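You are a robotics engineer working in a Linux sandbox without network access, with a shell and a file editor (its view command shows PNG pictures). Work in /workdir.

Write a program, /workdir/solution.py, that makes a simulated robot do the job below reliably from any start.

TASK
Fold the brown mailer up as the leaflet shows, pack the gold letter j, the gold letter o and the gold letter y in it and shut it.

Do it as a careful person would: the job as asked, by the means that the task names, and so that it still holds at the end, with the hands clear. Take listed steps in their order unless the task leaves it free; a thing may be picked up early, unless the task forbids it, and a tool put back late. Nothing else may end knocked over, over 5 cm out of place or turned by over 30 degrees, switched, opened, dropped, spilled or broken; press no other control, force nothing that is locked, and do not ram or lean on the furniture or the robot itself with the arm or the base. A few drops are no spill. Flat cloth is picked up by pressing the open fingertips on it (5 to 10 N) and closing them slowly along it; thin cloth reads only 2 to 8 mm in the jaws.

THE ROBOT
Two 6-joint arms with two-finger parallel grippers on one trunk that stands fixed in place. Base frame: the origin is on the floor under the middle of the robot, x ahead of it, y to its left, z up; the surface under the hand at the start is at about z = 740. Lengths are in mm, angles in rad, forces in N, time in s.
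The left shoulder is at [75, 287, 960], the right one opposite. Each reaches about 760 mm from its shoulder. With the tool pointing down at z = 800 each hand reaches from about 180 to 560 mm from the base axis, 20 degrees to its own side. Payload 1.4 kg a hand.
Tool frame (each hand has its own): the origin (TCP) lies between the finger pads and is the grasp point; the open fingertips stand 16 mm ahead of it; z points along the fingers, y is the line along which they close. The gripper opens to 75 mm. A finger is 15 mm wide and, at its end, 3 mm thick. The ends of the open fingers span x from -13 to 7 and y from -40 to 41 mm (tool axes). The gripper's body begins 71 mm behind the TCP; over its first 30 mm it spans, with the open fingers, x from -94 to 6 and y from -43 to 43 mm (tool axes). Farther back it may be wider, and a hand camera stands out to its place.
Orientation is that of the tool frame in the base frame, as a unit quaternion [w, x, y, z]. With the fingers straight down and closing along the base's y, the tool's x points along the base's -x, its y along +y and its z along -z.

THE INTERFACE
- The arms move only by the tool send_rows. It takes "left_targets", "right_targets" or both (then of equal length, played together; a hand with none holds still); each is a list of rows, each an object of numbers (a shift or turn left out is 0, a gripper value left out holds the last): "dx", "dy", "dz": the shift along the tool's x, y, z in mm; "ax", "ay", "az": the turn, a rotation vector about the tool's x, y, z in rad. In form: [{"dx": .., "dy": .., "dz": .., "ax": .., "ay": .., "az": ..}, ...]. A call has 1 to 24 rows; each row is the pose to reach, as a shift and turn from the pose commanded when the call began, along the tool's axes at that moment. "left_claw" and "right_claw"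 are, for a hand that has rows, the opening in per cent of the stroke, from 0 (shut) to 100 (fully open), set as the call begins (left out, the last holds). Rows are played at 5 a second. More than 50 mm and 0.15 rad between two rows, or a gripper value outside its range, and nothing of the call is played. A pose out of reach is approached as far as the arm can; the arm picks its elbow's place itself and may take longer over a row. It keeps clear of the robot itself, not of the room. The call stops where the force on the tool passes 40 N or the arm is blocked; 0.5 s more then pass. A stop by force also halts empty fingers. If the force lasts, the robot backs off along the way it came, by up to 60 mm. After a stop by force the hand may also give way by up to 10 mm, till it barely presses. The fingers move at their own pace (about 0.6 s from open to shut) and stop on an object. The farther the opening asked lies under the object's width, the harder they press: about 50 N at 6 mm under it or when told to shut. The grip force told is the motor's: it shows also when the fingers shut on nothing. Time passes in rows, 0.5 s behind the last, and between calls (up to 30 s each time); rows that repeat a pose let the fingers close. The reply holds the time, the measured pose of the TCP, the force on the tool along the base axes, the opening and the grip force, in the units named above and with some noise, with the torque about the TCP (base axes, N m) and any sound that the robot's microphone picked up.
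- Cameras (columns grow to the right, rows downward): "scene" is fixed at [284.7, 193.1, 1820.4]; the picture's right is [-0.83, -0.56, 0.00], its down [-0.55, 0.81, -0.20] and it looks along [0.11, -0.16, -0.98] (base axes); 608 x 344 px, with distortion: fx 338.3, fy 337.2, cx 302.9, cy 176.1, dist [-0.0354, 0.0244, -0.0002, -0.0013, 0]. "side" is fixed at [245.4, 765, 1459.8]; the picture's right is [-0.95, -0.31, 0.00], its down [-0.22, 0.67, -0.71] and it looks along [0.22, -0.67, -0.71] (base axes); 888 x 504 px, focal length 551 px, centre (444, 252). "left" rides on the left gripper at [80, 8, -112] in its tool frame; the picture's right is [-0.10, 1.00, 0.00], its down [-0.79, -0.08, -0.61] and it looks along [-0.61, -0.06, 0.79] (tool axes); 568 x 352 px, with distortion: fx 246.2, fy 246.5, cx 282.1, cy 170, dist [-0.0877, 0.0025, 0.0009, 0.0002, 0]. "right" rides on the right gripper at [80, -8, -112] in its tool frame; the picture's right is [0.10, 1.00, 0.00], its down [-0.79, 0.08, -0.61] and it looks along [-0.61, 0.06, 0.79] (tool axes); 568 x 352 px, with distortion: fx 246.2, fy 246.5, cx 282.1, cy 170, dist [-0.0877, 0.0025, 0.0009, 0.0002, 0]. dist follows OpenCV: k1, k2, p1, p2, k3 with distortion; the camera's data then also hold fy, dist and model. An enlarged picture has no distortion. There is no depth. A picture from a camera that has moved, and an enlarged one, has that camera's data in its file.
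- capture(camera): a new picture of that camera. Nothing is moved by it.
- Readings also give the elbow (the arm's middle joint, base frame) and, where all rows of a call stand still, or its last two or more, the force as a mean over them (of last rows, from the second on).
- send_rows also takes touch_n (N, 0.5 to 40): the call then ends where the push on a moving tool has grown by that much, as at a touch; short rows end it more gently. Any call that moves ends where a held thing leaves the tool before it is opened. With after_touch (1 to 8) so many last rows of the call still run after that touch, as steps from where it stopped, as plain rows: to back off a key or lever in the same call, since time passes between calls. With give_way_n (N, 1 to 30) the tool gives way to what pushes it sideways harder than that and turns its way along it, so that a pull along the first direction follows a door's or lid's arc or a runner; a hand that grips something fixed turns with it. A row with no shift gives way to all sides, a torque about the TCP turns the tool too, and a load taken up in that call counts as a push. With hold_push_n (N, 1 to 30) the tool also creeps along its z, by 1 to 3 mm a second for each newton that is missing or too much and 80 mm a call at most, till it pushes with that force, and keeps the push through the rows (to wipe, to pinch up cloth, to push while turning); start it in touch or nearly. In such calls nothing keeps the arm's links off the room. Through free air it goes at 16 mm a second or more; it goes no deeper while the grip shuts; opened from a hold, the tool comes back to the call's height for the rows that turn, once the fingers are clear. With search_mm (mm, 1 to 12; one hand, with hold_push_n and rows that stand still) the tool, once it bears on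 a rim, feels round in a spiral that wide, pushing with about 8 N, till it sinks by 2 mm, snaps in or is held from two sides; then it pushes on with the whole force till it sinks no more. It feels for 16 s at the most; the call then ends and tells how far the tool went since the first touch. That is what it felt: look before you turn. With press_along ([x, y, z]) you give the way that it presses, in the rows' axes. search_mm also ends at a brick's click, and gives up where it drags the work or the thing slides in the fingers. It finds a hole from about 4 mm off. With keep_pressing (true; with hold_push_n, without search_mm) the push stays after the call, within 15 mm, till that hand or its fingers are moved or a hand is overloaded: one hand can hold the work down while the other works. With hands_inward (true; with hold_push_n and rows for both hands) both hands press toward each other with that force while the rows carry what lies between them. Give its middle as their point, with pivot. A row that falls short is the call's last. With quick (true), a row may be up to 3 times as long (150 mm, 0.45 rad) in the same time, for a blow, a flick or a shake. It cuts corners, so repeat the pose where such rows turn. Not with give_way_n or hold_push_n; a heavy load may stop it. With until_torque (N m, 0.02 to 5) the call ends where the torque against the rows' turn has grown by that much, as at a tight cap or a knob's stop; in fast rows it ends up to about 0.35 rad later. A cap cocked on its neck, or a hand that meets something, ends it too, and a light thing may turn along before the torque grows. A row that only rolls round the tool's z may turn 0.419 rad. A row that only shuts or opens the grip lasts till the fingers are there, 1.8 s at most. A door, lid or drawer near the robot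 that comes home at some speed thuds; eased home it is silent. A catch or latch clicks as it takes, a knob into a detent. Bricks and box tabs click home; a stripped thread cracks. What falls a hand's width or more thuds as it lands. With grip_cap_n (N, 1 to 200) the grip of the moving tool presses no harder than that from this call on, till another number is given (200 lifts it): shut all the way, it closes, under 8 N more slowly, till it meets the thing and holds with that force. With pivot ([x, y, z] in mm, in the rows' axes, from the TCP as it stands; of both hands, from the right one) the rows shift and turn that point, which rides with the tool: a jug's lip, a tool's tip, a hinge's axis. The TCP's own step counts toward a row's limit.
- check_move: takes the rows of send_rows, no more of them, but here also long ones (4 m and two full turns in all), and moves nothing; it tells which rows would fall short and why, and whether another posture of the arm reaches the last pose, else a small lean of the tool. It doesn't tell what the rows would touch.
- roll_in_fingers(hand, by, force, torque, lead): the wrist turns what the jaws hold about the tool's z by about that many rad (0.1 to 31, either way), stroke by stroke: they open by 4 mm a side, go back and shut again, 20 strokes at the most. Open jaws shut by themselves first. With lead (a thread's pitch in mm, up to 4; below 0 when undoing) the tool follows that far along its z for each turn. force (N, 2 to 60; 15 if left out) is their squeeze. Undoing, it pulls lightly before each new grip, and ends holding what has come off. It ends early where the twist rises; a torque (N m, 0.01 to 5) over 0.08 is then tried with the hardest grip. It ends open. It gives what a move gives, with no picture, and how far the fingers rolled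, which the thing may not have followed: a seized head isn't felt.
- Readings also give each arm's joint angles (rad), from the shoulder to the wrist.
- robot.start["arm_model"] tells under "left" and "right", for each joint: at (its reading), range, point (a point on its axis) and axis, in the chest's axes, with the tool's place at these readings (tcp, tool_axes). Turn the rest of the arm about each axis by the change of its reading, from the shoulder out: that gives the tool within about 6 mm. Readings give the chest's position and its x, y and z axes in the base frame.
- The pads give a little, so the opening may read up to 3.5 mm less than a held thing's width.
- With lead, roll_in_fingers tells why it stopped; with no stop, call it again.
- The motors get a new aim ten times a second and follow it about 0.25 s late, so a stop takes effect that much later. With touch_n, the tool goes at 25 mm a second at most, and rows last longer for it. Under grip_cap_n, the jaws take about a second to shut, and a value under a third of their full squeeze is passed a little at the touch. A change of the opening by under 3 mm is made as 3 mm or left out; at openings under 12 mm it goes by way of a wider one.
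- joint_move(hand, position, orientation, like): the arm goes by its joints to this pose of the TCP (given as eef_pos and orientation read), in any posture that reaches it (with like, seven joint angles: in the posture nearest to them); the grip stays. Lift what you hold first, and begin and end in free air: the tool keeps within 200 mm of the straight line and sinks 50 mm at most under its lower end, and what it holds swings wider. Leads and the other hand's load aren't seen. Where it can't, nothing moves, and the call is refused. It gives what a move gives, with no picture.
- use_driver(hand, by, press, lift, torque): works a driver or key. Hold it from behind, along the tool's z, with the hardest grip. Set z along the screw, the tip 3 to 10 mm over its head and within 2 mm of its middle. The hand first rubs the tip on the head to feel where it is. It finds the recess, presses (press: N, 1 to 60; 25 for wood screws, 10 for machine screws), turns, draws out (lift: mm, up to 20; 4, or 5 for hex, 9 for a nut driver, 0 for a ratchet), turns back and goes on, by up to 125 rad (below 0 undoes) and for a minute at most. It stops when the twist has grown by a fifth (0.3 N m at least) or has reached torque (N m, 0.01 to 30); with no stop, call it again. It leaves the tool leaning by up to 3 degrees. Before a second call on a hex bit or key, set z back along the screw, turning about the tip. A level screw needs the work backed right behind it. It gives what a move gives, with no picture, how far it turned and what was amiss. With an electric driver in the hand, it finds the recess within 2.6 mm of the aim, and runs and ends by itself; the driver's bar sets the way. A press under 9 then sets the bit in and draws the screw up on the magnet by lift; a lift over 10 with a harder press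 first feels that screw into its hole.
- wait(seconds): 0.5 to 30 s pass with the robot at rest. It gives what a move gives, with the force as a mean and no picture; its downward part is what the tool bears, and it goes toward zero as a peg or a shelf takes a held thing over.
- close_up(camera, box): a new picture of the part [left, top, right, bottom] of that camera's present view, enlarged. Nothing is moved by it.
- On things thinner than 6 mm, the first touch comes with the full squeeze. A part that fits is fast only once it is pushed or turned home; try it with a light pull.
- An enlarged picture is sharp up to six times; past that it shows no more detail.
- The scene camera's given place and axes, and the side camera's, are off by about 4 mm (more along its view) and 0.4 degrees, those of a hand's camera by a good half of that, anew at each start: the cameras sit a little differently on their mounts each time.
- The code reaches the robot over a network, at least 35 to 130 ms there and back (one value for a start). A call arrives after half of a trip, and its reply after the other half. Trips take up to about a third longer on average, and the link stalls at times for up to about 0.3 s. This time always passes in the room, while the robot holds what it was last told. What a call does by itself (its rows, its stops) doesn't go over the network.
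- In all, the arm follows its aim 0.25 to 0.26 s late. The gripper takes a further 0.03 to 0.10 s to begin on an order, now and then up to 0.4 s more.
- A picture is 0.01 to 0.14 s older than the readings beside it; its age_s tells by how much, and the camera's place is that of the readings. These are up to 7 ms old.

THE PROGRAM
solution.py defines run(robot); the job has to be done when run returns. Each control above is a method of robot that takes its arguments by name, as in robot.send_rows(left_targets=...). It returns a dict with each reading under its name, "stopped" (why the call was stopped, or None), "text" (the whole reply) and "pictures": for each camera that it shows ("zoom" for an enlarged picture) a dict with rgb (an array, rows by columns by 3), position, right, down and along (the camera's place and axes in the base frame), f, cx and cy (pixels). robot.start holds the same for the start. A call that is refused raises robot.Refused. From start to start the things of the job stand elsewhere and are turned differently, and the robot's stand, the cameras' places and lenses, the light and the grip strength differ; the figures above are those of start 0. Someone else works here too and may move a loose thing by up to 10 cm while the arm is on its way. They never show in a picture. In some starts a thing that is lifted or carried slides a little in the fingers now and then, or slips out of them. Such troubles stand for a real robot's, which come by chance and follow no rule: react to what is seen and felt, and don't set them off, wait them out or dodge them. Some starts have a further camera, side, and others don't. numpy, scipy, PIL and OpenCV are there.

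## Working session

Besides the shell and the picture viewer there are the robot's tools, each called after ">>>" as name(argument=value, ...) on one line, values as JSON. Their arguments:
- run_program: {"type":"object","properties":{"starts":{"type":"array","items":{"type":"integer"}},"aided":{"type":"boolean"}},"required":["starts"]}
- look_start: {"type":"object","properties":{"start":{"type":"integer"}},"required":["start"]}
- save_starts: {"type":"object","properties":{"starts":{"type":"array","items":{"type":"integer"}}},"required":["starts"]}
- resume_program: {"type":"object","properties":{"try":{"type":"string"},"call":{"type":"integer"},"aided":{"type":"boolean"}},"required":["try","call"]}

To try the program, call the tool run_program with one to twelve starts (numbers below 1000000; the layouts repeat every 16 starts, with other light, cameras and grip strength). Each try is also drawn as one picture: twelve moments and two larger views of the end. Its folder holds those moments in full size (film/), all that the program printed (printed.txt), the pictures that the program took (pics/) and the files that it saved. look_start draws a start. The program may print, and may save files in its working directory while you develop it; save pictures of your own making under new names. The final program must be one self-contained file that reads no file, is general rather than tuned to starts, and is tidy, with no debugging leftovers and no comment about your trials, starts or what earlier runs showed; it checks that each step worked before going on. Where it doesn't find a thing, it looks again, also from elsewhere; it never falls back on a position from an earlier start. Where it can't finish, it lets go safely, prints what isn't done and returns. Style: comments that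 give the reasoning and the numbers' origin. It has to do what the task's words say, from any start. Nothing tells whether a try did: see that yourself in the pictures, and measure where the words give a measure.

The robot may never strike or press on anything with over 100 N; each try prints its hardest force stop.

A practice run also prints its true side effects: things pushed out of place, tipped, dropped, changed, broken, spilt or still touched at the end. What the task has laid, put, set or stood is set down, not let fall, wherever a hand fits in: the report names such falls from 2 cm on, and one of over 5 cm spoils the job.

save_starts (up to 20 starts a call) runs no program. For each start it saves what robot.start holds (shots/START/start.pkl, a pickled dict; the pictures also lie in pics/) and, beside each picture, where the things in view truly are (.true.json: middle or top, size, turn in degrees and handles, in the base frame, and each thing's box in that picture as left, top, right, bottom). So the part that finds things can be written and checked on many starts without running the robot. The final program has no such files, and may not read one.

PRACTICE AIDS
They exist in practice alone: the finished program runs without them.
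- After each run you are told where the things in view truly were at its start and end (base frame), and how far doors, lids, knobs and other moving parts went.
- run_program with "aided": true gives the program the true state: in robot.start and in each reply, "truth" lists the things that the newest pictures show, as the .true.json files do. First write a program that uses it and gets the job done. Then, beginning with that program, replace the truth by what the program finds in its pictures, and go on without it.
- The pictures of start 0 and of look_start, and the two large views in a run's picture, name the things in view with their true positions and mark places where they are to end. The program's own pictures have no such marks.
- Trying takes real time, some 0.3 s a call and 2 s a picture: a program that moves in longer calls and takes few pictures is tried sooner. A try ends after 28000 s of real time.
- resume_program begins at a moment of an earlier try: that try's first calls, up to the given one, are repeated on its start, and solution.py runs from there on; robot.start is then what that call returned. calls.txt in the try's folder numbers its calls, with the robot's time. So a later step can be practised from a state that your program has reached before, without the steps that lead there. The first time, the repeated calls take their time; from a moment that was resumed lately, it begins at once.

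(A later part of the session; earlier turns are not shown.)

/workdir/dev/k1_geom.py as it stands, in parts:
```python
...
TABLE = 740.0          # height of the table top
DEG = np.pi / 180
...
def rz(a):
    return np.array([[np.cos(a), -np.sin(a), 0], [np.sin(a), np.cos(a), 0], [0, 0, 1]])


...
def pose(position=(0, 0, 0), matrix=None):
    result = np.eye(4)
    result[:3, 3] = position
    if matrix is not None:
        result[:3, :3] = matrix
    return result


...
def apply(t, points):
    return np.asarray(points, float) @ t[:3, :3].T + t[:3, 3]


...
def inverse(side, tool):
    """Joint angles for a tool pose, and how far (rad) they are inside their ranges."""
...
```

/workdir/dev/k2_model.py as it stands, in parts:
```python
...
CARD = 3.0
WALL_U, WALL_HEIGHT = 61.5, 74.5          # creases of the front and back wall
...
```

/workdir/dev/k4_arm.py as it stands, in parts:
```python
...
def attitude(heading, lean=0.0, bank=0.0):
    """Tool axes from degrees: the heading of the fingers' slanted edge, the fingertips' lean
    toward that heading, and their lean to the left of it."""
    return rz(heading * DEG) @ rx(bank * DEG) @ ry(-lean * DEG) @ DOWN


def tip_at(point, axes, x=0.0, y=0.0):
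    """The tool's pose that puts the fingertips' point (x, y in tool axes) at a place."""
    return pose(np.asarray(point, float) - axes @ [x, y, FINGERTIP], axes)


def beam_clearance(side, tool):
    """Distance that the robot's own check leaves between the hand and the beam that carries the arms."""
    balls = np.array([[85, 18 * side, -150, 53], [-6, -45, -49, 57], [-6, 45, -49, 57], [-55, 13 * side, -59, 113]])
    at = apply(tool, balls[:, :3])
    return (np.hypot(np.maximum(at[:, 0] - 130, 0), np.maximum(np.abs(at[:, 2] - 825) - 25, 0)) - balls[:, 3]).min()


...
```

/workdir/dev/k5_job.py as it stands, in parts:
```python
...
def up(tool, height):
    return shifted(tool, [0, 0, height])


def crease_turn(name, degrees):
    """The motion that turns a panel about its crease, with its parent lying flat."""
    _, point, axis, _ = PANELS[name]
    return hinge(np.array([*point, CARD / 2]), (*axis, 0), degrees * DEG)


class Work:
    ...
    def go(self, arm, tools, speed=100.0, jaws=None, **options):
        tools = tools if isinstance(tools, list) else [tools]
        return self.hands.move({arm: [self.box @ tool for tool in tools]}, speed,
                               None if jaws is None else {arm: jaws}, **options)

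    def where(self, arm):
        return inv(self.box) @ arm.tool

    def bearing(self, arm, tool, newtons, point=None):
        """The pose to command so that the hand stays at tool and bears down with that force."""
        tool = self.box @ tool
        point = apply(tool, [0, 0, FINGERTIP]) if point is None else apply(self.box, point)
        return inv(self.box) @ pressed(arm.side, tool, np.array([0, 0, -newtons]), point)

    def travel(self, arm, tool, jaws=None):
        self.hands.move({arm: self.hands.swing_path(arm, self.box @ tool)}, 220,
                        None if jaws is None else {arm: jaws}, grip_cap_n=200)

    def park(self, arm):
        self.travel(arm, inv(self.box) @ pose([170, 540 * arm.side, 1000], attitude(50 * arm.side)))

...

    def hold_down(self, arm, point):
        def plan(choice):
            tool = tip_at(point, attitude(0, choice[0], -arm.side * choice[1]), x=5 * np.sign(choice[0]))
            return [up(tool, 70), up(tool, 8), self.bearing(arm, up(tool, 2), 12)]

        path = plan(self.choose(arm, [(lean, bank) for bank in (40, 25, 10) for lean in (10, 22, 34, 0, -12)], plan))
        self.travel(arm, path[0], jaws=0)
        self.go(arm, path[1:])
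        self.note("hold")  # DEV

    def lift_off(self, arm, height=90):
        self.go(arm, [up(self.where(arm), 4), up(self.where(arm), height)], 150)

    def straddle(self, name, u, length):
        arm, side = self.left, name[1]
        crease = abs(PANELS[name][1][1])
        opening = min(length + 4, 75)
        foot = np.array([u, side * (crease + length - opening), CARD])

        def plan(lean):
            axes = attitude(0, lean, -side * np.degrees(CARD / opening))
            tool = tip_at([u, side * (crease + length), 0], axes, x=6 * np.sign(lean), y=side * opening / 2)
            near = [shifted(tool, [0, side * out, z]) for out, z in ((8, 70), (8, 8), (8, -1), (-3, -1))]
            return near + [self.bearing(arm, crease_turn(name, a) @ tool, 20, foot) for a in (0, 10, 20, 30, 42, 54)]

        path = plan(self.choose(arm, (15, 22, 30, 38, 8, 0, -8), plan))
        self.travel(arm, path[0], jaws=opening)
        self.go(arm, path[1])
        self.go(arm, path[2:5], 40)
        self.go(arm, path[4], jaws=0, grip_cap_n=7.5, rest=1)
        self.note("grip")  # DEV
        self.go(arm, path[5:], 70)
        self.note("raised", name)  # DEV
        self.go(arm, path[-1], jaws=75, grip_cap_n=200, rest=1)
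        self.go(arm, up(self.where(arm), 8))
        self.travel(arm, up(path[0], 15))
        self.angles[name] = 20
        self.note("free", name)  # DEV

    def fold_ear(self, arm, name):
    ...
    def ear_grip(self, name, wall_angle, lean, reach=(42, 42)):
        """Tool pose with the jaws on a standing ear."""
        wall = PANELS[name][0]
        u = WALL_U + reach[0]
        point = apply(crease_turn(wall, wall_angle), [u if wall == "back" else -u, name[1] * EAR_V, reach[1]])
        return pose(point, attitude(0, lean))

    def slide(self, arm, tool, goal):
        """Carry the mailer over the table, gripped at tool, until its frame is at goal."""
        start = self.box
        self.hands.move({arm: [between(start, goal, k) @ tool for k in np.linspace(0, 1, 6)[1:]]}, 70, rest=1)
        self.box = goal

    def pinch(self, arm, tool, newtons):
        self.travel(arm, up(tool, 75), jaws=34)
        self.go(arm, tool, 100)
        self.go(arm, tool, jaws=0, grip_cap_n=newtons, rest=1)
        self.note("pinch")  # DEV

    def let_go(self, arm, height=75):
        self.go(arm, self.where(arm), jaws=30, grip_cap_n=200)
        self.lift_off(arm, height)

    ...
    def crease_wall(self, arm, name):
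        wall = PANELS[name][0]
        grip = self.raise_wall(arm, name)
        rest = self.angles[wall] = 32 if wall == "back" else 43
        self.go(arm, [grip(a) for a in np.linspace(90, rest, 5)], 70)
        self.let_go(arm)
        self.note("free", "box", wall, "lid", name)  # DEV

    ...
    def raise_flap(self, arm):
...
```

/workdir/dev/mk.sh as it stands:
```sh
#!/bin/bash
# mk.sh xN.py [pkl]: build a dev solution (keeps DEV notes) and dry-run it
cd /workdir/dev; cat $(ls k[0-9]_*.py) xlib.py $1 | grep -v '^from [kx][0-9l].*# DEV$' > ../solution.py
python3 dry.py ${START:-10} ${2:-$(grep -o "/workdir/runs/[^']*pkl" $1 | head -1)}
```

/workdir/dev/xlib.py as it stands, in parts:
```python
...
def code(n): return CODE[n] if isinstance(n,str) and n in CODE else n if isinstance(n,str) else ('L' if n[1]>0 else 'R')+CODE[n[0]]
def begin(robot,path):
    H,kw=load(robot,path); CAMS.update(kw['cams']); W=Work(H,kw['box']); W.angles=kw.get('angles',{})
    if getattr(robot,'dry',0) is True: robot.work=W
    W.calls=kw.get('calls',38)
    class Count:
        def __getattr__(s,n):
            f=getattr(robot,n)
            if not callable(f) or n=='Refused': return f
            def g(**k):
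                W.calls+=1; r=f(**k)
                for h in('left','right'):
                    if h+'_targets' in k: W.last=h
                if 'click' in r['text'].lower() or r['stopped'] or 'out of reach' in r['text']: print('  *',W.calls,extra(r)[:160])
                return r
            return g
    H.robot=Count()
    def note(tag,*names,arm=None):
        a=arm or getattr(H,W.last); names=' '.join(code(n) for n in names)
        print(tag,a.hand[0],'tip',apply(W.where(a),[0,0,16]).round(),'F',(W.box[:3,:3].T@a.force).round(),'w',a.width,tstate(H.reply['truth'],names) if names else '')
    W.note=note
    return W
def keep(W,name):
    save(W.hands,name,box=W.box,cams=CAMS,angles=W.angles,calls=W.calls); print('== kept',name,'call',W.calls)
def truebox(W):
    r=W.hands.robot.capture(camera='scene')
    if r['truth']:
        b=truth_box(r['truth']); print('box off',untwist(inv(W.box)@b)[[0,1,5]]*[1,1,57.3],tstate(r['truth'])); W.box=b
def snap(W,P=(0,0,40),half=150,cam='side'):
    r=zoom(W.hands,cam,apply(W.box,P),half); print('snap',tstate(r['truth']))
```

```bash
cd /workdir; cat dev/dry.py; cat dev/k3_vision.py
```

```text
"""Dry run of solution.py on a perfect kinematic robot: reach margins, hand-hand and hand-card clearance."""
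import sys,pickle,runpy,os,traceback,builtins
sys.path.insert(0,'/workdir/dev')
from k4_arm import *
def hand_sdf(P,w):
    x,y,z=P.T; a=np.abs(y)-w/2
    th=np.maximum(3+(16-z)*.152,6.5+(-7-z)*.44)
    fin=np.max([-a,(a-th)*.92,z-16,x-7,((-6-x)*71+(z-16)*88)/113,-68-z,-94-x],0)
    box=lambda c,h: np.linalg.norm(np.maximum(np.abs(P-c)-h,0),axis=1)+np.minimum((np.abs(P-c)-h).max(1),0)
    mot=np.maximum(np.hypot(x+44,y)-32,np.abs(z+150)-70)
    return fin,np.min([box([-44,0,-76],[50,45,8]),mot,box([86,0,-120],[16,22,15]),box([30,0,-122],[50,12,7])],0)
def hand_pts(w):
    p=[]
    for s in(1,-1):
        for z in np.arange(16,-69,-7.):
            th=max(3+(16-z)*.152,6.5+(-7-z)*.44)
            for x in np.linspace(max(-6-(16-z)*88/71,-94),7,6): p+=[[x,s*w/2,z],[x,s*(w/2+th),z]]
    p+=[[x,y,z] for x in np.linspace(-94,6,6) for y in(-45,0,45) for z in(-68,-84)]
    p+=[[-44+32*np.cos(a),32*np.sin(a),z] for a in np.arange(8)*.785 for z in np.arange(-90,-230,-20)]
    p+=[[x,y,z] for x in(20,45,70,102) for y in(-20,20) for z in(-105,-135)]
    return np.array(p)
def samples(c):
    c=np.array(c,np.float32); g=np.array([(u,v) for u in np.arange(c[:,0].min(),c[:,0].max(),4) for v in np.arange(c[:,1].min(),c[:,1].max(),4) if cv2.pointPolygonTest(c,(float(u),float(v)),False)>=0])
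    e=np.concatenate([np.linspace(a,b,int(np.linalg.norm(b-a)/3)+2) for a,b in zip(c,np.roll(c,-1,0))])
    g=np.r_[g,e]; return np.c_[g,np.full(len(g),1.5)]
SAMP={n:samples(p[3]) for n,p in PANELS.items()}
class Refused(Exception): pass
WORST={}
class Fake:
    Refused=Refused; dry=True; work=None
    def __init__(s,start,reads):
        s.start=start; s.T=reads; s.n=0; s.w={'left':75,'right':75}
    def rep(s):
        s.n+=1
        r=dict(stopped=None,text='',truth=[],pictures={c:p for c,p in s.start['pictures'].items()},time_s=s.n); r['pictures']['zoom']=r['pictures']['scene']
        for h,T in s.T.items():
            r.update({h+'_eef_pos':T[:3,3].tolist(),h+'_orientation':to_quaternion(T[:3,:3]),h+'_wrist_force':[0,0,0],h+'_ft_torque':[0,0,0],h+'_width':s.w[h],h+'_grasp_force':0})
        return r
    def flag(s,kind,val,info=''):
        fr=tuple(f.lineno for f in traceback.extract_stack() if f.filename.endswith('solution.py') and f.name not in('move','go','g','travel','run','<module>'))
        nm=[f.name for f in traceback.extract_stack() if f.filename.endswith('solution.py') and f.name not in('move','go','g')][-1]
        k=(getattr(s.work,'stage',''),nm,fr[-1:],kind)
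        if k not in WORST or val<WORST[k][0]: WORST[k]=(val,s.n,info)
    def chk(s,h,T):
        side=1 if h=='left' else -1; oh='left' if h=='right' else 'right'
        q,m=inverse(side,T); b=beam_clearance(side,T); o=s.T[oh]; w=np.array([[-46,0,z] for z in(-160,-178,-195)])
        d=np.linalg.norm(apply(T,w)[:,None]-apply(o,w)[None],axis=2).min()-135
        if m<.07: s.flag(h[0]+' joint',m*100,q.round(2))
        if b<5: s.flag(h[0]+' beam',b)
        if d<10: s.flag(h[0]+' wrists',d)
        W=s.work
        if W is None: return
        A,B=(W.left,W.right) if side>0 else (W.right,W.left)
        Tt,Ot=true_tool(side,A.errors,T),true_tool(-side,B.errors,o)
        if np.linalg.norm(Tt[:3,3]-Ot[:3,3])<400:
            d=np.min(hand_sdf(apply(inv(Ot)@Tt,hand_pts(s.w[h])),s.w[oh]))
            if d<12: s.flag(h[0]+' hands',d)
        P=apply(Tt,hand_pts(s.w[h])); low=P[hand_pts(s.w[h])[:,2]<-30][:,2].min()-TABLE
        if low<5 and apply(Tt,[0,0,16])[2]>TABLE-2.5: s.flag(h[0]+' table',low)
        if os.environ.get('CARD'):
            for n,M in panel_poses(W.angles).items():
                if n=='floor' or abs(M[2,2]-1)<1e-6 and abs(M[2,3])<1e-3: continue
                P=apply(inv(Tt)@W.box@M,SAMP[n]); f,bd=hand_sdf(P,s.w[h]); f=np.where(P[:,2]>-12,99,f)
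                d=min(f.min(),bd.min())
                if d<1.5: s.flag(h[0]+' card '+str(n),d)
    def joint_move(s,hand,position,orientation):
        s.T[hand]=pose(position,from_quaternion(orientation)); s.chk(hand,s.T[hand]); return s.rep()
    def send_rows(s,**k):
        T0=dict(s.T); hs=[h for h in s.T if h+'_targets' in k]
        for h in hs:
            if h+'_claw' in k: s.w[h]=k[h+'_claw']*.75
        for i in range(len(k[hs[0]+'_targets'])):
            for h in hs:
                row=k[h+'_targets'][i]; s.T[h]=T0[h]@twist(np.array([row.get(a,0) for a in('dx','dy','dz','ax','ay','az')],float))
            for h in hs: s.chk(h,s.T[h])
        return s.rep()
    def __getattr__(s,n): return lambda **k:s.rep()
st=pickle.load(open(f'/workdir/shots/{sys.argv[1]}/start.pkl','rb'))
d=pickle.load(open(sys.argv[2],'rb'))[0]
os.chdir('/tmp'); sys.stdout=open(os.devnull,'w')
F=Fake(st,{'left':d['L']['command'],'right':d['R']['command']})
runpy.run_path('/workdir/solution.py')['run'](F)
for k,v in WORST.items(): print('!!',k[0],k[1],*k[2],k[3],'%.0f'%v[0],'call',v[1],v[2],file=sys.stderr)
print('dry ok, calls',F.n,file=sys.stderr)
from k2_model import *  # DEV

# --------------------------------------------------------------------------
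# Pictures.
# --------------------------------------------------------------------------


def camera_pose(picture):
    left, _, right = np.linalg.svd(np.array([picture["right"], picture["down"], picture["along"]], float).T)
    return pose(picture["position"], left @ right)


def pixels(picture, points):
    """Pixels of points that are given in the camera's own frame."""
    depth = np.maximum(points[..., 2], 1e-3)
    x, y = points[..., 0] / depth, points[..., 1] / depth
    if picture.get("dist") is not None:
        k1, k2, p1, p2, k3 = picture["dist"]
        r2 = np.minimum(x * x + y * y, 2.8)        # the lens model folds back far outside the picture
        k = 1 + k1 * r2 + k2 * r2 ** 2 + k3 * r2 ** 3
        x, y = x * k + 2 * p1 * x * y + p2 * (r2 + 2 * x * x), y * k + p1 * (r2 + 2 * y * y) + 2 * p2 * x * y
    return np.stack([picture["cx"] + picture["f"] * x, picture["cy"] + picture.get("fy", picture["f"]) * y], -1)


def find_outline(picture, view, points, normals, reach):
    """Seek the step from brown card to grey table across the outline, within reach pixels."""
    rgb = picture["rgb"].astype(np.float32)
    height, width = rgb.shape[:2]
    seen = apply(view, points)
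    at = pixels(picture, seen)
    along = pixels(picture, apply(view, points + np.cross(normals, [0, 0, 0.5]))) - at
    along /= np.linalg.norm(along, axis=1, keepdims=True) + 1e-9
    across = np.stack([along[:, 1], -along[:, 0]], 1)
    across *= np.sign((across * (pixels(picture, apply(view, points + normals * 0.5)) - at)).sum(1))[:, None]
    steps = np.arange(-reach - 4, reach + 4.01, 0.5)
    lines = at[:, None] + across[:, None] * steps[None, :, None]

    def profile(image):
        return np.mean([map_coordinates(image, np.moveaxis(lines + k * along[:, None], -1, 0)[::-1], order=1,
                                        mode="nearest") for k in (-1, 0, 1)], 0)

    brown, grey = profile(rgb[..., 0] - rgb[..., 2]), profile(rgb.mean(2))
    hue = brown / (grey + 8)                       # unlike brightness, this does not jump at shadows
    drop = (hue[:, 2:-14] + hue[:, 4:-12] - hue[:, 12:-4] - hue[:, 14:-2]) / 2
    best = np.argmax(drop - 0.0005 * np.abs(steps[8:-8]), 1)
    rows, window = np.arange(len(points))[:, None], best[:, None] + np.arange(17)
    good = (seen[:, 2] > 30) & (at > 5).all(1) & (at < [width - 6, height - 6]).all(1)
    good &= drop[rows[:, 0], best] > 0.2
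    good &= grey[rows, window][:, -1] > 0.55 * grey[rows, window][:, 0]     # else it is a dark finger's edge
    weight = np.maximum(-np.diff(brown[rows, window]), 0) ** 2
    offset = steps[best] + 0.5 * (weight * (np.arange(16) + 0.5)).sum(1) / (weight.sum(1) + 1e-9)
    return good, at + across * offset[:, None], across


def fit_flat_blank(picture, view, reaches):
    """Refine view (the blank's pose in the camera's frame).  Also gives its information matrix and support."""
    points, normals = outline_samples()
    for reach in reaches:
        good, found, across = find_outline(picture, view, points, normals, reach)

        def misfit(x):
            off = ((pixels(picture, apply(twist(x) @ view, points[good])) - found[good]) * across[good]).sum(1)
            return np.r_[off, x[:3] * 0.02, x[3:] * 3]

        fit = least_squares(misfit, np.zeros(6), loss="cauchy", f_scale=max(reach / 8, 0.4),
                            x_scale=[1, 1, 1, 0.004, 0.004, 0.004])
        view = twist(fit.x) @ view
    return view, fit.jac.T @ fit.jac / 0.5 ** 2, int((np.abs(fit.fun[:-6]) < 0.7).sum())
```

View /workdir/start0/pics/000_side.png

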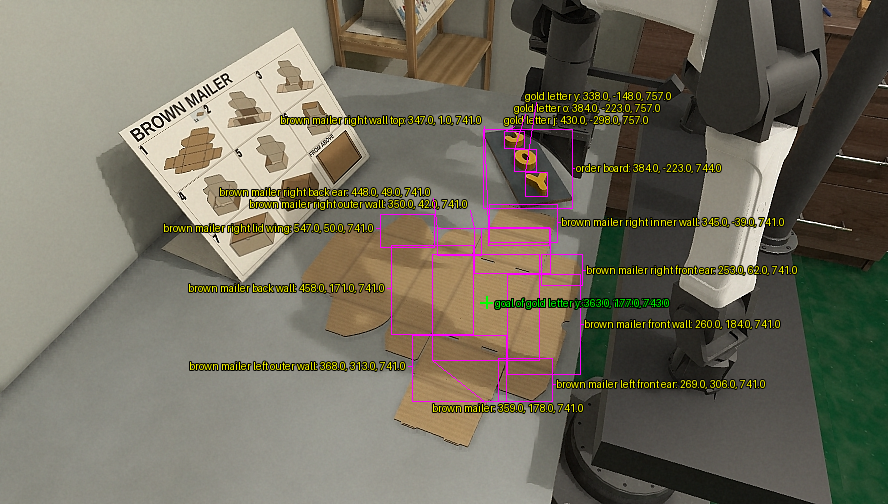

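```bash
cd /workdir/dev; CARD=1 ./mk.sh x8.py; ls ../pics ../runs | head -100
```

```text
../pics:
all_scene.png
all_side.png
m.png

../runs:
002_start0
003_start0
004_start15
004_start6
005_start10
006_start10
007_start10
008_start10
009_start10
010_start10
011_start10
012_start10
013_start10
014_start10
015_start10
016_start10
017_start10
018_start10
019_start10
020_start10
021_start10!! inner straddle 575 l card ('front ear', 1) -5 call 30 
!! inner straddle 577 l card ('front ear', 1) -5 call 31 
!! inner straddle 578 l card ('front ear', 1) -1 call 32 
!! inner travel 579 l card ('back ear', 1) -6 call 33 
!! inner travel 579 l card ('back ear', -1) -1 call 43 
!! Rfe hold_down 551 l card ('back ear', 1) -8 call 53 
!! Rfe lift_off 555 l card ('back ear', 1) -3 call 58 
!! walls hold_down 551 r card ('inner', -1) -11 call 61 
!! walls pinch 628 l card ('back ear', 1) -1 call 64 
!! walls raise_wall 645 l card ('back ear', 1) -1 call 65 
!! walls crease_wall 654 l card ('back ear', 1) -1 call 66 
!! walls pinch 627 l beam 5 call 70 
!! walls pinch 628 l beam 5 call 71 
!! walls pinch 628 l card ('front ear', 1) -1 call 71 
!! walls raise_wall 645 l card ('front ear', 1) -1 call 72 
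!! walls crease_wall 654 l card ('front ear', 1) -1 call 73 
!! walls lift_off 555 r card ('inner', -1) -10 call 76 
!! flap hold_down 551 l card ('back ear', 1) -7 call 78 
!! slide pinch 628 l card ('front ear', 1) -1 call 86 
!! slide slide 622 l card ('front ear', 1) -2 call 87 
dry ok, calls 94
```

```bash
cd /workdir/dev; python3 - <<'E'
s=open('k5_job.py').read()
s=s.replace("def hold_down(self, arm, point):","def hold_down(self, arm, point, banks=(40, 25, 10)):").replace("for bank in (40, 25, 10) for lean in (10, 22, 34, 0, -12)","for bank in banks for lean in (10, 22, 34, 0, -12)")
s=s.replace("""        self.go(arm, up(self.where(arm), 8))
        self.travel(arm, up(path[0], 15))""","""        self.go(arm, [up(self.where(arm), 8), up(self.where(arm), 30)])
        self.travel(arm, up(path[0], 15))""")
open('k5_job.py','w').write(s)
E
cat > x8.py <<'E'
from xlib import *  # DEV
def run(robot):
    W=begin(robot,'/workdir/runs/020_start10/a.pkl'); L,R=W.left,W.right
    note=W.note; W.note=lambda t,*a,**k: note(t,*a,**k) if t not in('grip','hold','raised','scooped','over','pinch') else None
    if os.environ.get('BOX'): b=eval(os.environ['BOX']); W.box=pose([b[0],b[1],TABLE],rz(b[2]*DEG))
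    W.park(R)
    W.stage='inner'
    W.straddle(('inner',1),0,72.4)
    W.straddle(('inner',-1),0,72.4)
    W.travel(L,tip_at([0,100,150],attitude(0,10)))
    W.hold_down(R,[0,-140,3],(22,10))
    for n in (('front ear',1),):
        W.stage=code(n)
        W.straddle(n,90 if n[0]=='back ear' else -82,57.3); W.fold_ear(L,n)
    W.lift_off(R); W.park(R)
    for n in (('back ear',-1),('front ear',-1)):
        W.stage=code(n); W.straddle(n,90 if n[0]=='back ear' else -82,57.3)
    W.hold_down(L,[-20,60,3]); W.fold_ear(R,('front ear',-1)); W.fold_ear(R,('back ear',-1));  W.lift_off(L)
    truebox(W); keep(W,'b'); W.note=note; W.stage='walls'
    W.hold_down(R,[0,-140,3],(22,10))
    W.crease_wall(L,('back ear',1)); W.crease_wall(L,('front ear',1))
    W.lift_off(R); W.stage='flap'
    W.hold_down(L,[-20,60,3]); W.raise_flap(R); W.lift_off(L)
    W.stage='slide'; g=W.ear_grip(('front ear',1),43,10); W.pinch(L,g,25); W.slide(L,g,pose([385,140,TABLE])); W.let_go(L)
    W.park(L); W.park(R); truebox(W); keep(W,'c'); snap(W,half=200)
E
CARD=1 ./mk.sh x8.py
```

```text
!! inner straddle 578 l table 1 call 7 
!! inner hold_down 551 r card ('inner', -1) -7 call 19 
!! Lfe straddle 578 l table 4 call 26 
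!! Lfe lift_off 555 r card ('inner', -1) -7 call 32 
!! Rfe straddle 578 l table 4 call 48 
!! walls hold_down 551 r card ('inner', -1) -7 call 63 
!! walls pinch 628 l card ('back ear', 1) -1 call 66 
!! walls raise_wall 645 l card ('back ear', 1) -1 call 67 
!! walls crease_wall 654 l card ('back ear', 1) -1 call 68 
!! walls pinch 627 l beam 5 call 72 
!! walls pinch 628 l beam 5 call 73 
!! walls pinch 628 l card ('front ear', 1) -1 call 73 
!! walls raise_wall 645 l card ('front ear', 1) -1 call 74 
!! walls crease_wall 654 l card ('front ear', 1) -1 call 75 
!! walls lift_off 555 r card ('inner', -1) -7 call 78 
!! flap hold_down 551 l card ('front ear', 1) -9 call 80 
!! flap hold_down 551 l card ('back ear', 1) -3 call 80 
!! flap lift_off 555 l card ('front ear', 1) -7 call 85 
!! flap lift_off 555 l card ('back ear', 1) -1 call 85 
!! slide pinch 628 l card ('front ear', 1) -1 call 88 
!! slide slide 622 l card ('front ear', 1) -2 call 89 
dry ok, calls 96
```

```bash
cd /workdir/dev; sed -i "s/    if getattr(robot,'dry',0) is True: robot.work=W/    if getattr(robot,'dry',0) is True:\n        robot.work=W\n        if os.environ.get('CARD'): W.bearing=lambda arm,tool,*a,**k: tool/" xlib.py; CARD=1 ./mk.sh x8.py 2>&1 | grep -v ' -[12] call'; echo; ./mk.sh x8.py
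```

```text
!! inner straddle 577 l card ('back ear', 1) -10 call 6 
!! inner straddle 578 l card ('back ear', 1) -10 call 7 
!! Rfe straddle 577 l table 5 call 47 
!! walls pinch 627 l beam 5 call 72 
!! walls pinch 628 l beam 5 call 73 
!! flap hold_down 551 l card ('front ear', 1) -4 call 80 
!! flap hold_down 551 l card ('back ear', 1) -4 call 80 
!! flap lift_off 555 l card ('front ear', 1) -4 call 85 
dry ok, calls 96
!! inner straddle 578 l table 1 call 7 
!! Lfe straddle 578 l table 4 call 26 
!! Rfe straddle 578 l table 4 call 48 
!! walls pinch 627 l beam 5 call 72 
!! walls pinch 628 l beam 5 call 73 
dry ok, calls 96
```

```bash
cd /workdir/dev; python3 - <<'E'
s=open('k5_job.py').read()
s=s.replace("for a in (0, 10, 20, 30, 42, 54)]","for a in np.linspace(0, turn, 6)]").replace("def straddle(self, name, u, length):","def straddle(self, name, u, length, turn=52):")
open('k5_job.py','w').write(s)
s=open('x8.py').read()
s=s.replace("W.straddle(('inner',1),0,72.4)","W.straddle(('inner',1),-20,72.4,44)").replace("W.straddle(('inner',-1),0,72.4)","W.straddle(('inner',-1),0,72.4,44)").replace("W.hold_down(L,[-20,60,3]); W.raise_flap","W.hold_down(L,[-10,20,3],(12,)); W.raise_flap")
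open('x8.py','w').write(s)
E
CARD=1 ./mk.sh x8.py 2>&1 | grep -v ' -[12] call'; echo; ./mk.sh x8.py
```

```text
!! walls pinch 627 l beam 5 call 72 
!! walls pinch 628 l beam 5 call 73 
dry ok, calls 96
!! walls pinch 627 l beam 5 call 72 
!! walls pinch 628 l beam 5 call 73 
dry ok, calls 96
```

>>> resume_program(try="runs/020_start10", call=59, aided=true)

```text
start 10: the program ran to its end; ended at 305 s after 96 calls; force stops 0; side effects: none; picture: runs/022_start10/film.png
truly, at the start (base frame, mm): brown mailer middle [358.0, 60.0, 741.0], turned -82.0 degrees; gold letter j middle [638.0, -323.0, 757.0], turned -109.0 degrees; brown mailer inside top [362.0, 60.0, 743.0], turned -82.0 degrees; gold letter o middle [554.0, -295.0, 757.0], turned -109.0 degrees; gold letter y middle [471.0, -267.0, 757.0], turned -109.0 degrees; brown mailer front wall middle [260.0, 46.0, 741.0], turned to 0.0 degrees (shut 90.0, open 0.0); brown mailer right front ear middle [278.0, -75.0, 741.0], turned to 0.0 degrees (shut 90.0, open 0.0); brown mailer right outer wall middle [376.0, -75.0, 741.0], turned to 0.0 degrees (shut 90.0, open 0.0); brown mailer left front ear middle [245.0, 168.0, 741.0], turned to -0.0 degrees (shut 90.0, open 0.0); brown mailer right wall top middle [382.0, -116.0, 741.0], turned to 0.0 degrees (shut 90.0, open 0.0); brown mailer left outer wall middle [340.0, 194.0, 741.0], turned to 0.0 degrees (shut 90.0, open 0.0); brown mailer back wall middle [456.0, 73.0, 741.0], turned to -0.0 degrees (shut 90.0, open 0.0); brown mailer right back ear middle [471.0, -49.0, 741.0], turned to 0.0 degrees (shut 90.0, open 0.0); brown mailer right inner wall middle [387.0, -156.0, 741.0], turned to 0.0 degrees (shut 90.0,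 open 0.0); brown mailer left wall top middle [335.0, 235.0, 741.0], turned to 0.0 degrees (shut 90.0, open 0.0); brown mailer left back ear middle [439.0, 194.0, 741.0], turned to 0.0 degrees (shut 90.0, open 0.0)
truly, at the end (base frame, mm): brown mailer middle [396.0, 139.0, 745.0], turned -90.0 degrees; gold letter j middle [638.0, -323.0, 757.0], turned -109.0 degrees; brown mailer inside top [400.0, 139.0, 746.0], turned -90.0 degrees; gold letter o middle [554.0, -295.0, 757.0], turned -109.0 degrees; gold letter y middle [471.0, -267.0, 757.0], turned -109.0 degrees; brown mailer left inner wall middle [395.0, 355.0, 754.0], turned to 15.3 degrees (shut 90.0, open 0.0); brown mailer left front ear middle [299.0, 234.0, 778.0], turned to 89.3 degrees (shut 90.0, open 0.0); brown mailer left wall top middle [395.0, 316.0, 745.0], turned to -0.9 degrees (shut 90.0, open 0.0); brown mailer left outer wall middle [395.0, 275.0, 745.0], turned to 0.1 degrees (shut 90.0, open 0.0)
truly, parts that move: brown mailer front wall turns from 90 (shut) to 0 (open) degrees: 0 at the start, -4.1 to 11.5 on the way, -0.1 at the end; brown mailer right front ear turns from 90 (shut) to 0 (open) degrees: 0 at the start, 0 to 7.7 on the way, 6.9 at the end; brown mailer right outer wall turns from 90 (shut) to 0 (open) degrees: 0 at the start, -0.2 to 96.4 on the way, 42.6 at the end; brown mailer left front ear turns from 90 (shut) to 0 (open) degrees: -0 at the start, -0 to 172 on the way, 89.3 at the end; brown mailer right wall top turns from 90 (shut) to 0 (open) degrees: 0 at the start, -1.4 to 10.6 on the way, 1.3 at the end; brown mailer left outer wall turns from 90 (shut) to 0 (open) degrees: 0 at the start, -0.1 to 2 on the way, 0.1 at the end; brown mailer back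 wall turns from 90 (shut) to 0 (open) degrees: -0 at the start, -0.8 to 22.3 on the way, 3.8 at the end; brown mailer right back ear turns from 90 (shut) to 0 (open) degrees: 0 at the start, 0 to 172 on the way, 89.9 at the end
free l tip [-19. 221.  83.] F [4. 1. 0.] w 75.1 Li=16
free l tip [   5. -223.   93.] F [-4.  4. -1.] w 75.1 Ri=16
free l tip [-85. 128.  85.] F [ 1. -0.  1.] w 74.7 Lfe=22
free l tip [-89. 114.  96.] F [ 1.  0. -2.] w 0.0 Lfe=90
free l tip [  94. -131.   94.] F [0. 0. 0.] w 74.4 Rbe=21
free l tip [ -90. -131.   91.] F [-2.  2. -0.] w 75.1 Rfe=8
free r tip [ -86. -118.   94.] F [-0. -0. -2.] w 0.0 Rfe=6
free r tip [  87. -118.   92.] F [-1.  0. -0.] w 0.0 Rbe=90
box off [-6. -2.  1.] box[363, 189, 742] y1 t0 B=-0 F=0 Lbe=88 Lfe=89 Lo=0 Lt=-1 Rbe=90 Ri=14 Ro=0 Rt=-1 Rw=0
== kept b call 121
hold r tip [   1. -145.    5.] F [ 1. -2. 13.] w 0.0 
pinch l tip [101.  96.  27.] F [ 5.  1. -0.] w 3.0 
wall up l tip [ 47. 106.  39.] F [3. 2. 1.] w 4.8 box[336, 189, 741] y10 t0 B=22 Lbe=92 Lid=-0
free l tip [ 60. 105. 109.] F [-1.  0. -1.] w 29.6 box[342, 190, 741] y8 t0 B=3 Lbe=90 Lid=-0
pinch l tip [-102.   89.   27.] F [ 0. -1.  0.] w 4.1 
wall up l tip [-47. 100.  28.] F [-4.  3.  3.] w 3.3 box[373, 192, 741] y-3 t0 F=12 Lfe=92
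free l tip [-64.  98. 115.] F [ 0. -0. -2.] w 30.0 box[371, 192, 742] y-2 t0 F=-0 Lfe=87
hold l tip [-16.  23.   5.] F [ 2.  1. 10.] w 0.0 
scooped r tip [   3. -210.   72.] F [ 2. -0.  0.] w 0.0 Ri=37 Ro=11 Rt=11
flap up r tip [  3. -56. 116.] F [-1. -2.  1.] w 0.0 Ri=33 Ro=96 Rt=8
free r tip [  -2. -207.  151.] F [ 1.  1. -1.] w 0.0 Ri=20 Ro=44 Rt=1
pinch l tip [-66.  93.  43.] F [-2.  0.  1.] w 2.2 
box off [11. -1.  0.] box[396, 139, 745] y0 t3 Lfe=89 Li=15 Lo=0 Lt=-1
== kept c call 154
snap box[396, 139, 745] y0 t3 Lfe=89 Li=15 Lo=0 Lt=-1
```

```bash
cd /workdir/dev
cat > t2.py <<'E'
from k5_job import *
def m(side,T): return min(inverse(side,T)[1],beam_clearance(side,T)/150)
for cx,cy in ((350,200),(370,200),(385,200),(385,295),(410,295),(452,295)):
  box=pose([cx,cy,TABLE])
  for wall,sg,e,h in (('back',1,42,48),('front',-1,30,52)):
    out=[]
    for a in (0,20,40,60,93):
        p=apply(crease_turn(wall,a),[sg*(WALL_U+h),95,e])
        ok=[l for l in range(-70,71,2) if m(1,box@pose(p,attitude(0,l)))>.06]
        out.append('%d:[%d,%d]'%(a,ok[0],ok[-1]) if ok else '%d:-'%a)
    print(cx,cy,wall,*out)
  print('   R hold',[(l,round(m(-1,box@tip_at([0,-80,65],attitude(90,l))),2)) for l in (30,40,50,60)])
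E
python3 t2.py
```

```text
350 200 back 0:[-18,68] 20:[-20,68] 40:[-24,68] 60:[-28,66] 93:[-34,60]
350 200 front 0:[-64,4] 20:[-58,12] 40:[-54,18] 60:[-48,22] 93:[-44,24]
   R hold [(30, np.float64(0.59)), (40, np.float64(0.79)), (50, np.float64(0.79)), (60, np.float64(0.79))]
370 200 back 0:[-14,70] 20:[-16,70] 40:[-20,70] 60:[-24,68] 93:[-30,62]
370 200 front 0:[-58,6] 20:[-54,14] 40:[-50,20] 60:[-44,24] 93:[-40,32]
   R hold [(30, np.float64(0.51)), (40, np.float64(0.74)), (50, np.float64(0.92)), (60, np.float64(0.84))]
385 200 back 0:[-10,70] 20:[-14,70] 40:[-16,70] 60:[-20,70] 93:[-28,64]
385 200 front 0:[-56,8] 20:[-50,16] 40:[-46,22] 60:[-42,28] 93:[-36,40]
   R hold [(30, np.float64(0.44)), (40, np.float64(0.66)), (50, np.float64(0.88)), (60, np.float64(0.82))]
385 295 back 0:[-8,70] 20:[-12,70] 40:[-16,70] 60:[-20,70] 93:[-26,66]
385 295 front 0:[-54,8] 20:[-50,16] 40:[-44,22] 60:[-40,28] 93:[-36,40]
   R hold [(30, np.float64(-0.03)), (40, np.float64(0.21)), (50, np.float64(0.44)), (60, np.float64(0.64))]
410 295 back 0:[-2,70] 20:[-6,70] 40:[-10,70] 60:[-14,70] 93:[-22,68]
410 295 front 0:[-48,14] 20:[-44,22] 40:[-40,28] 60:[-36,36] 93:[-30,66]
   R hold [(30, np.float64(-0.14)), (40, np.float64(0.1)), (50, np.float64(0.32)), (60, np.float64(0.52))]
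452 295 back 0:[8,70] 20:[4,70] 40:[0,70] 60:[-6,70] 93:[-14,70]
452 295 front 0:[-40,28] 20:[-36,38] 40:[-32,66] 60:[-28,68] 93:[-22,68]
   R hold [(30, np.float64(-0.32)), (40, np.float64(-0.09)), (50, np.float64(0.13)), (60, np.float64(0.32))]
```

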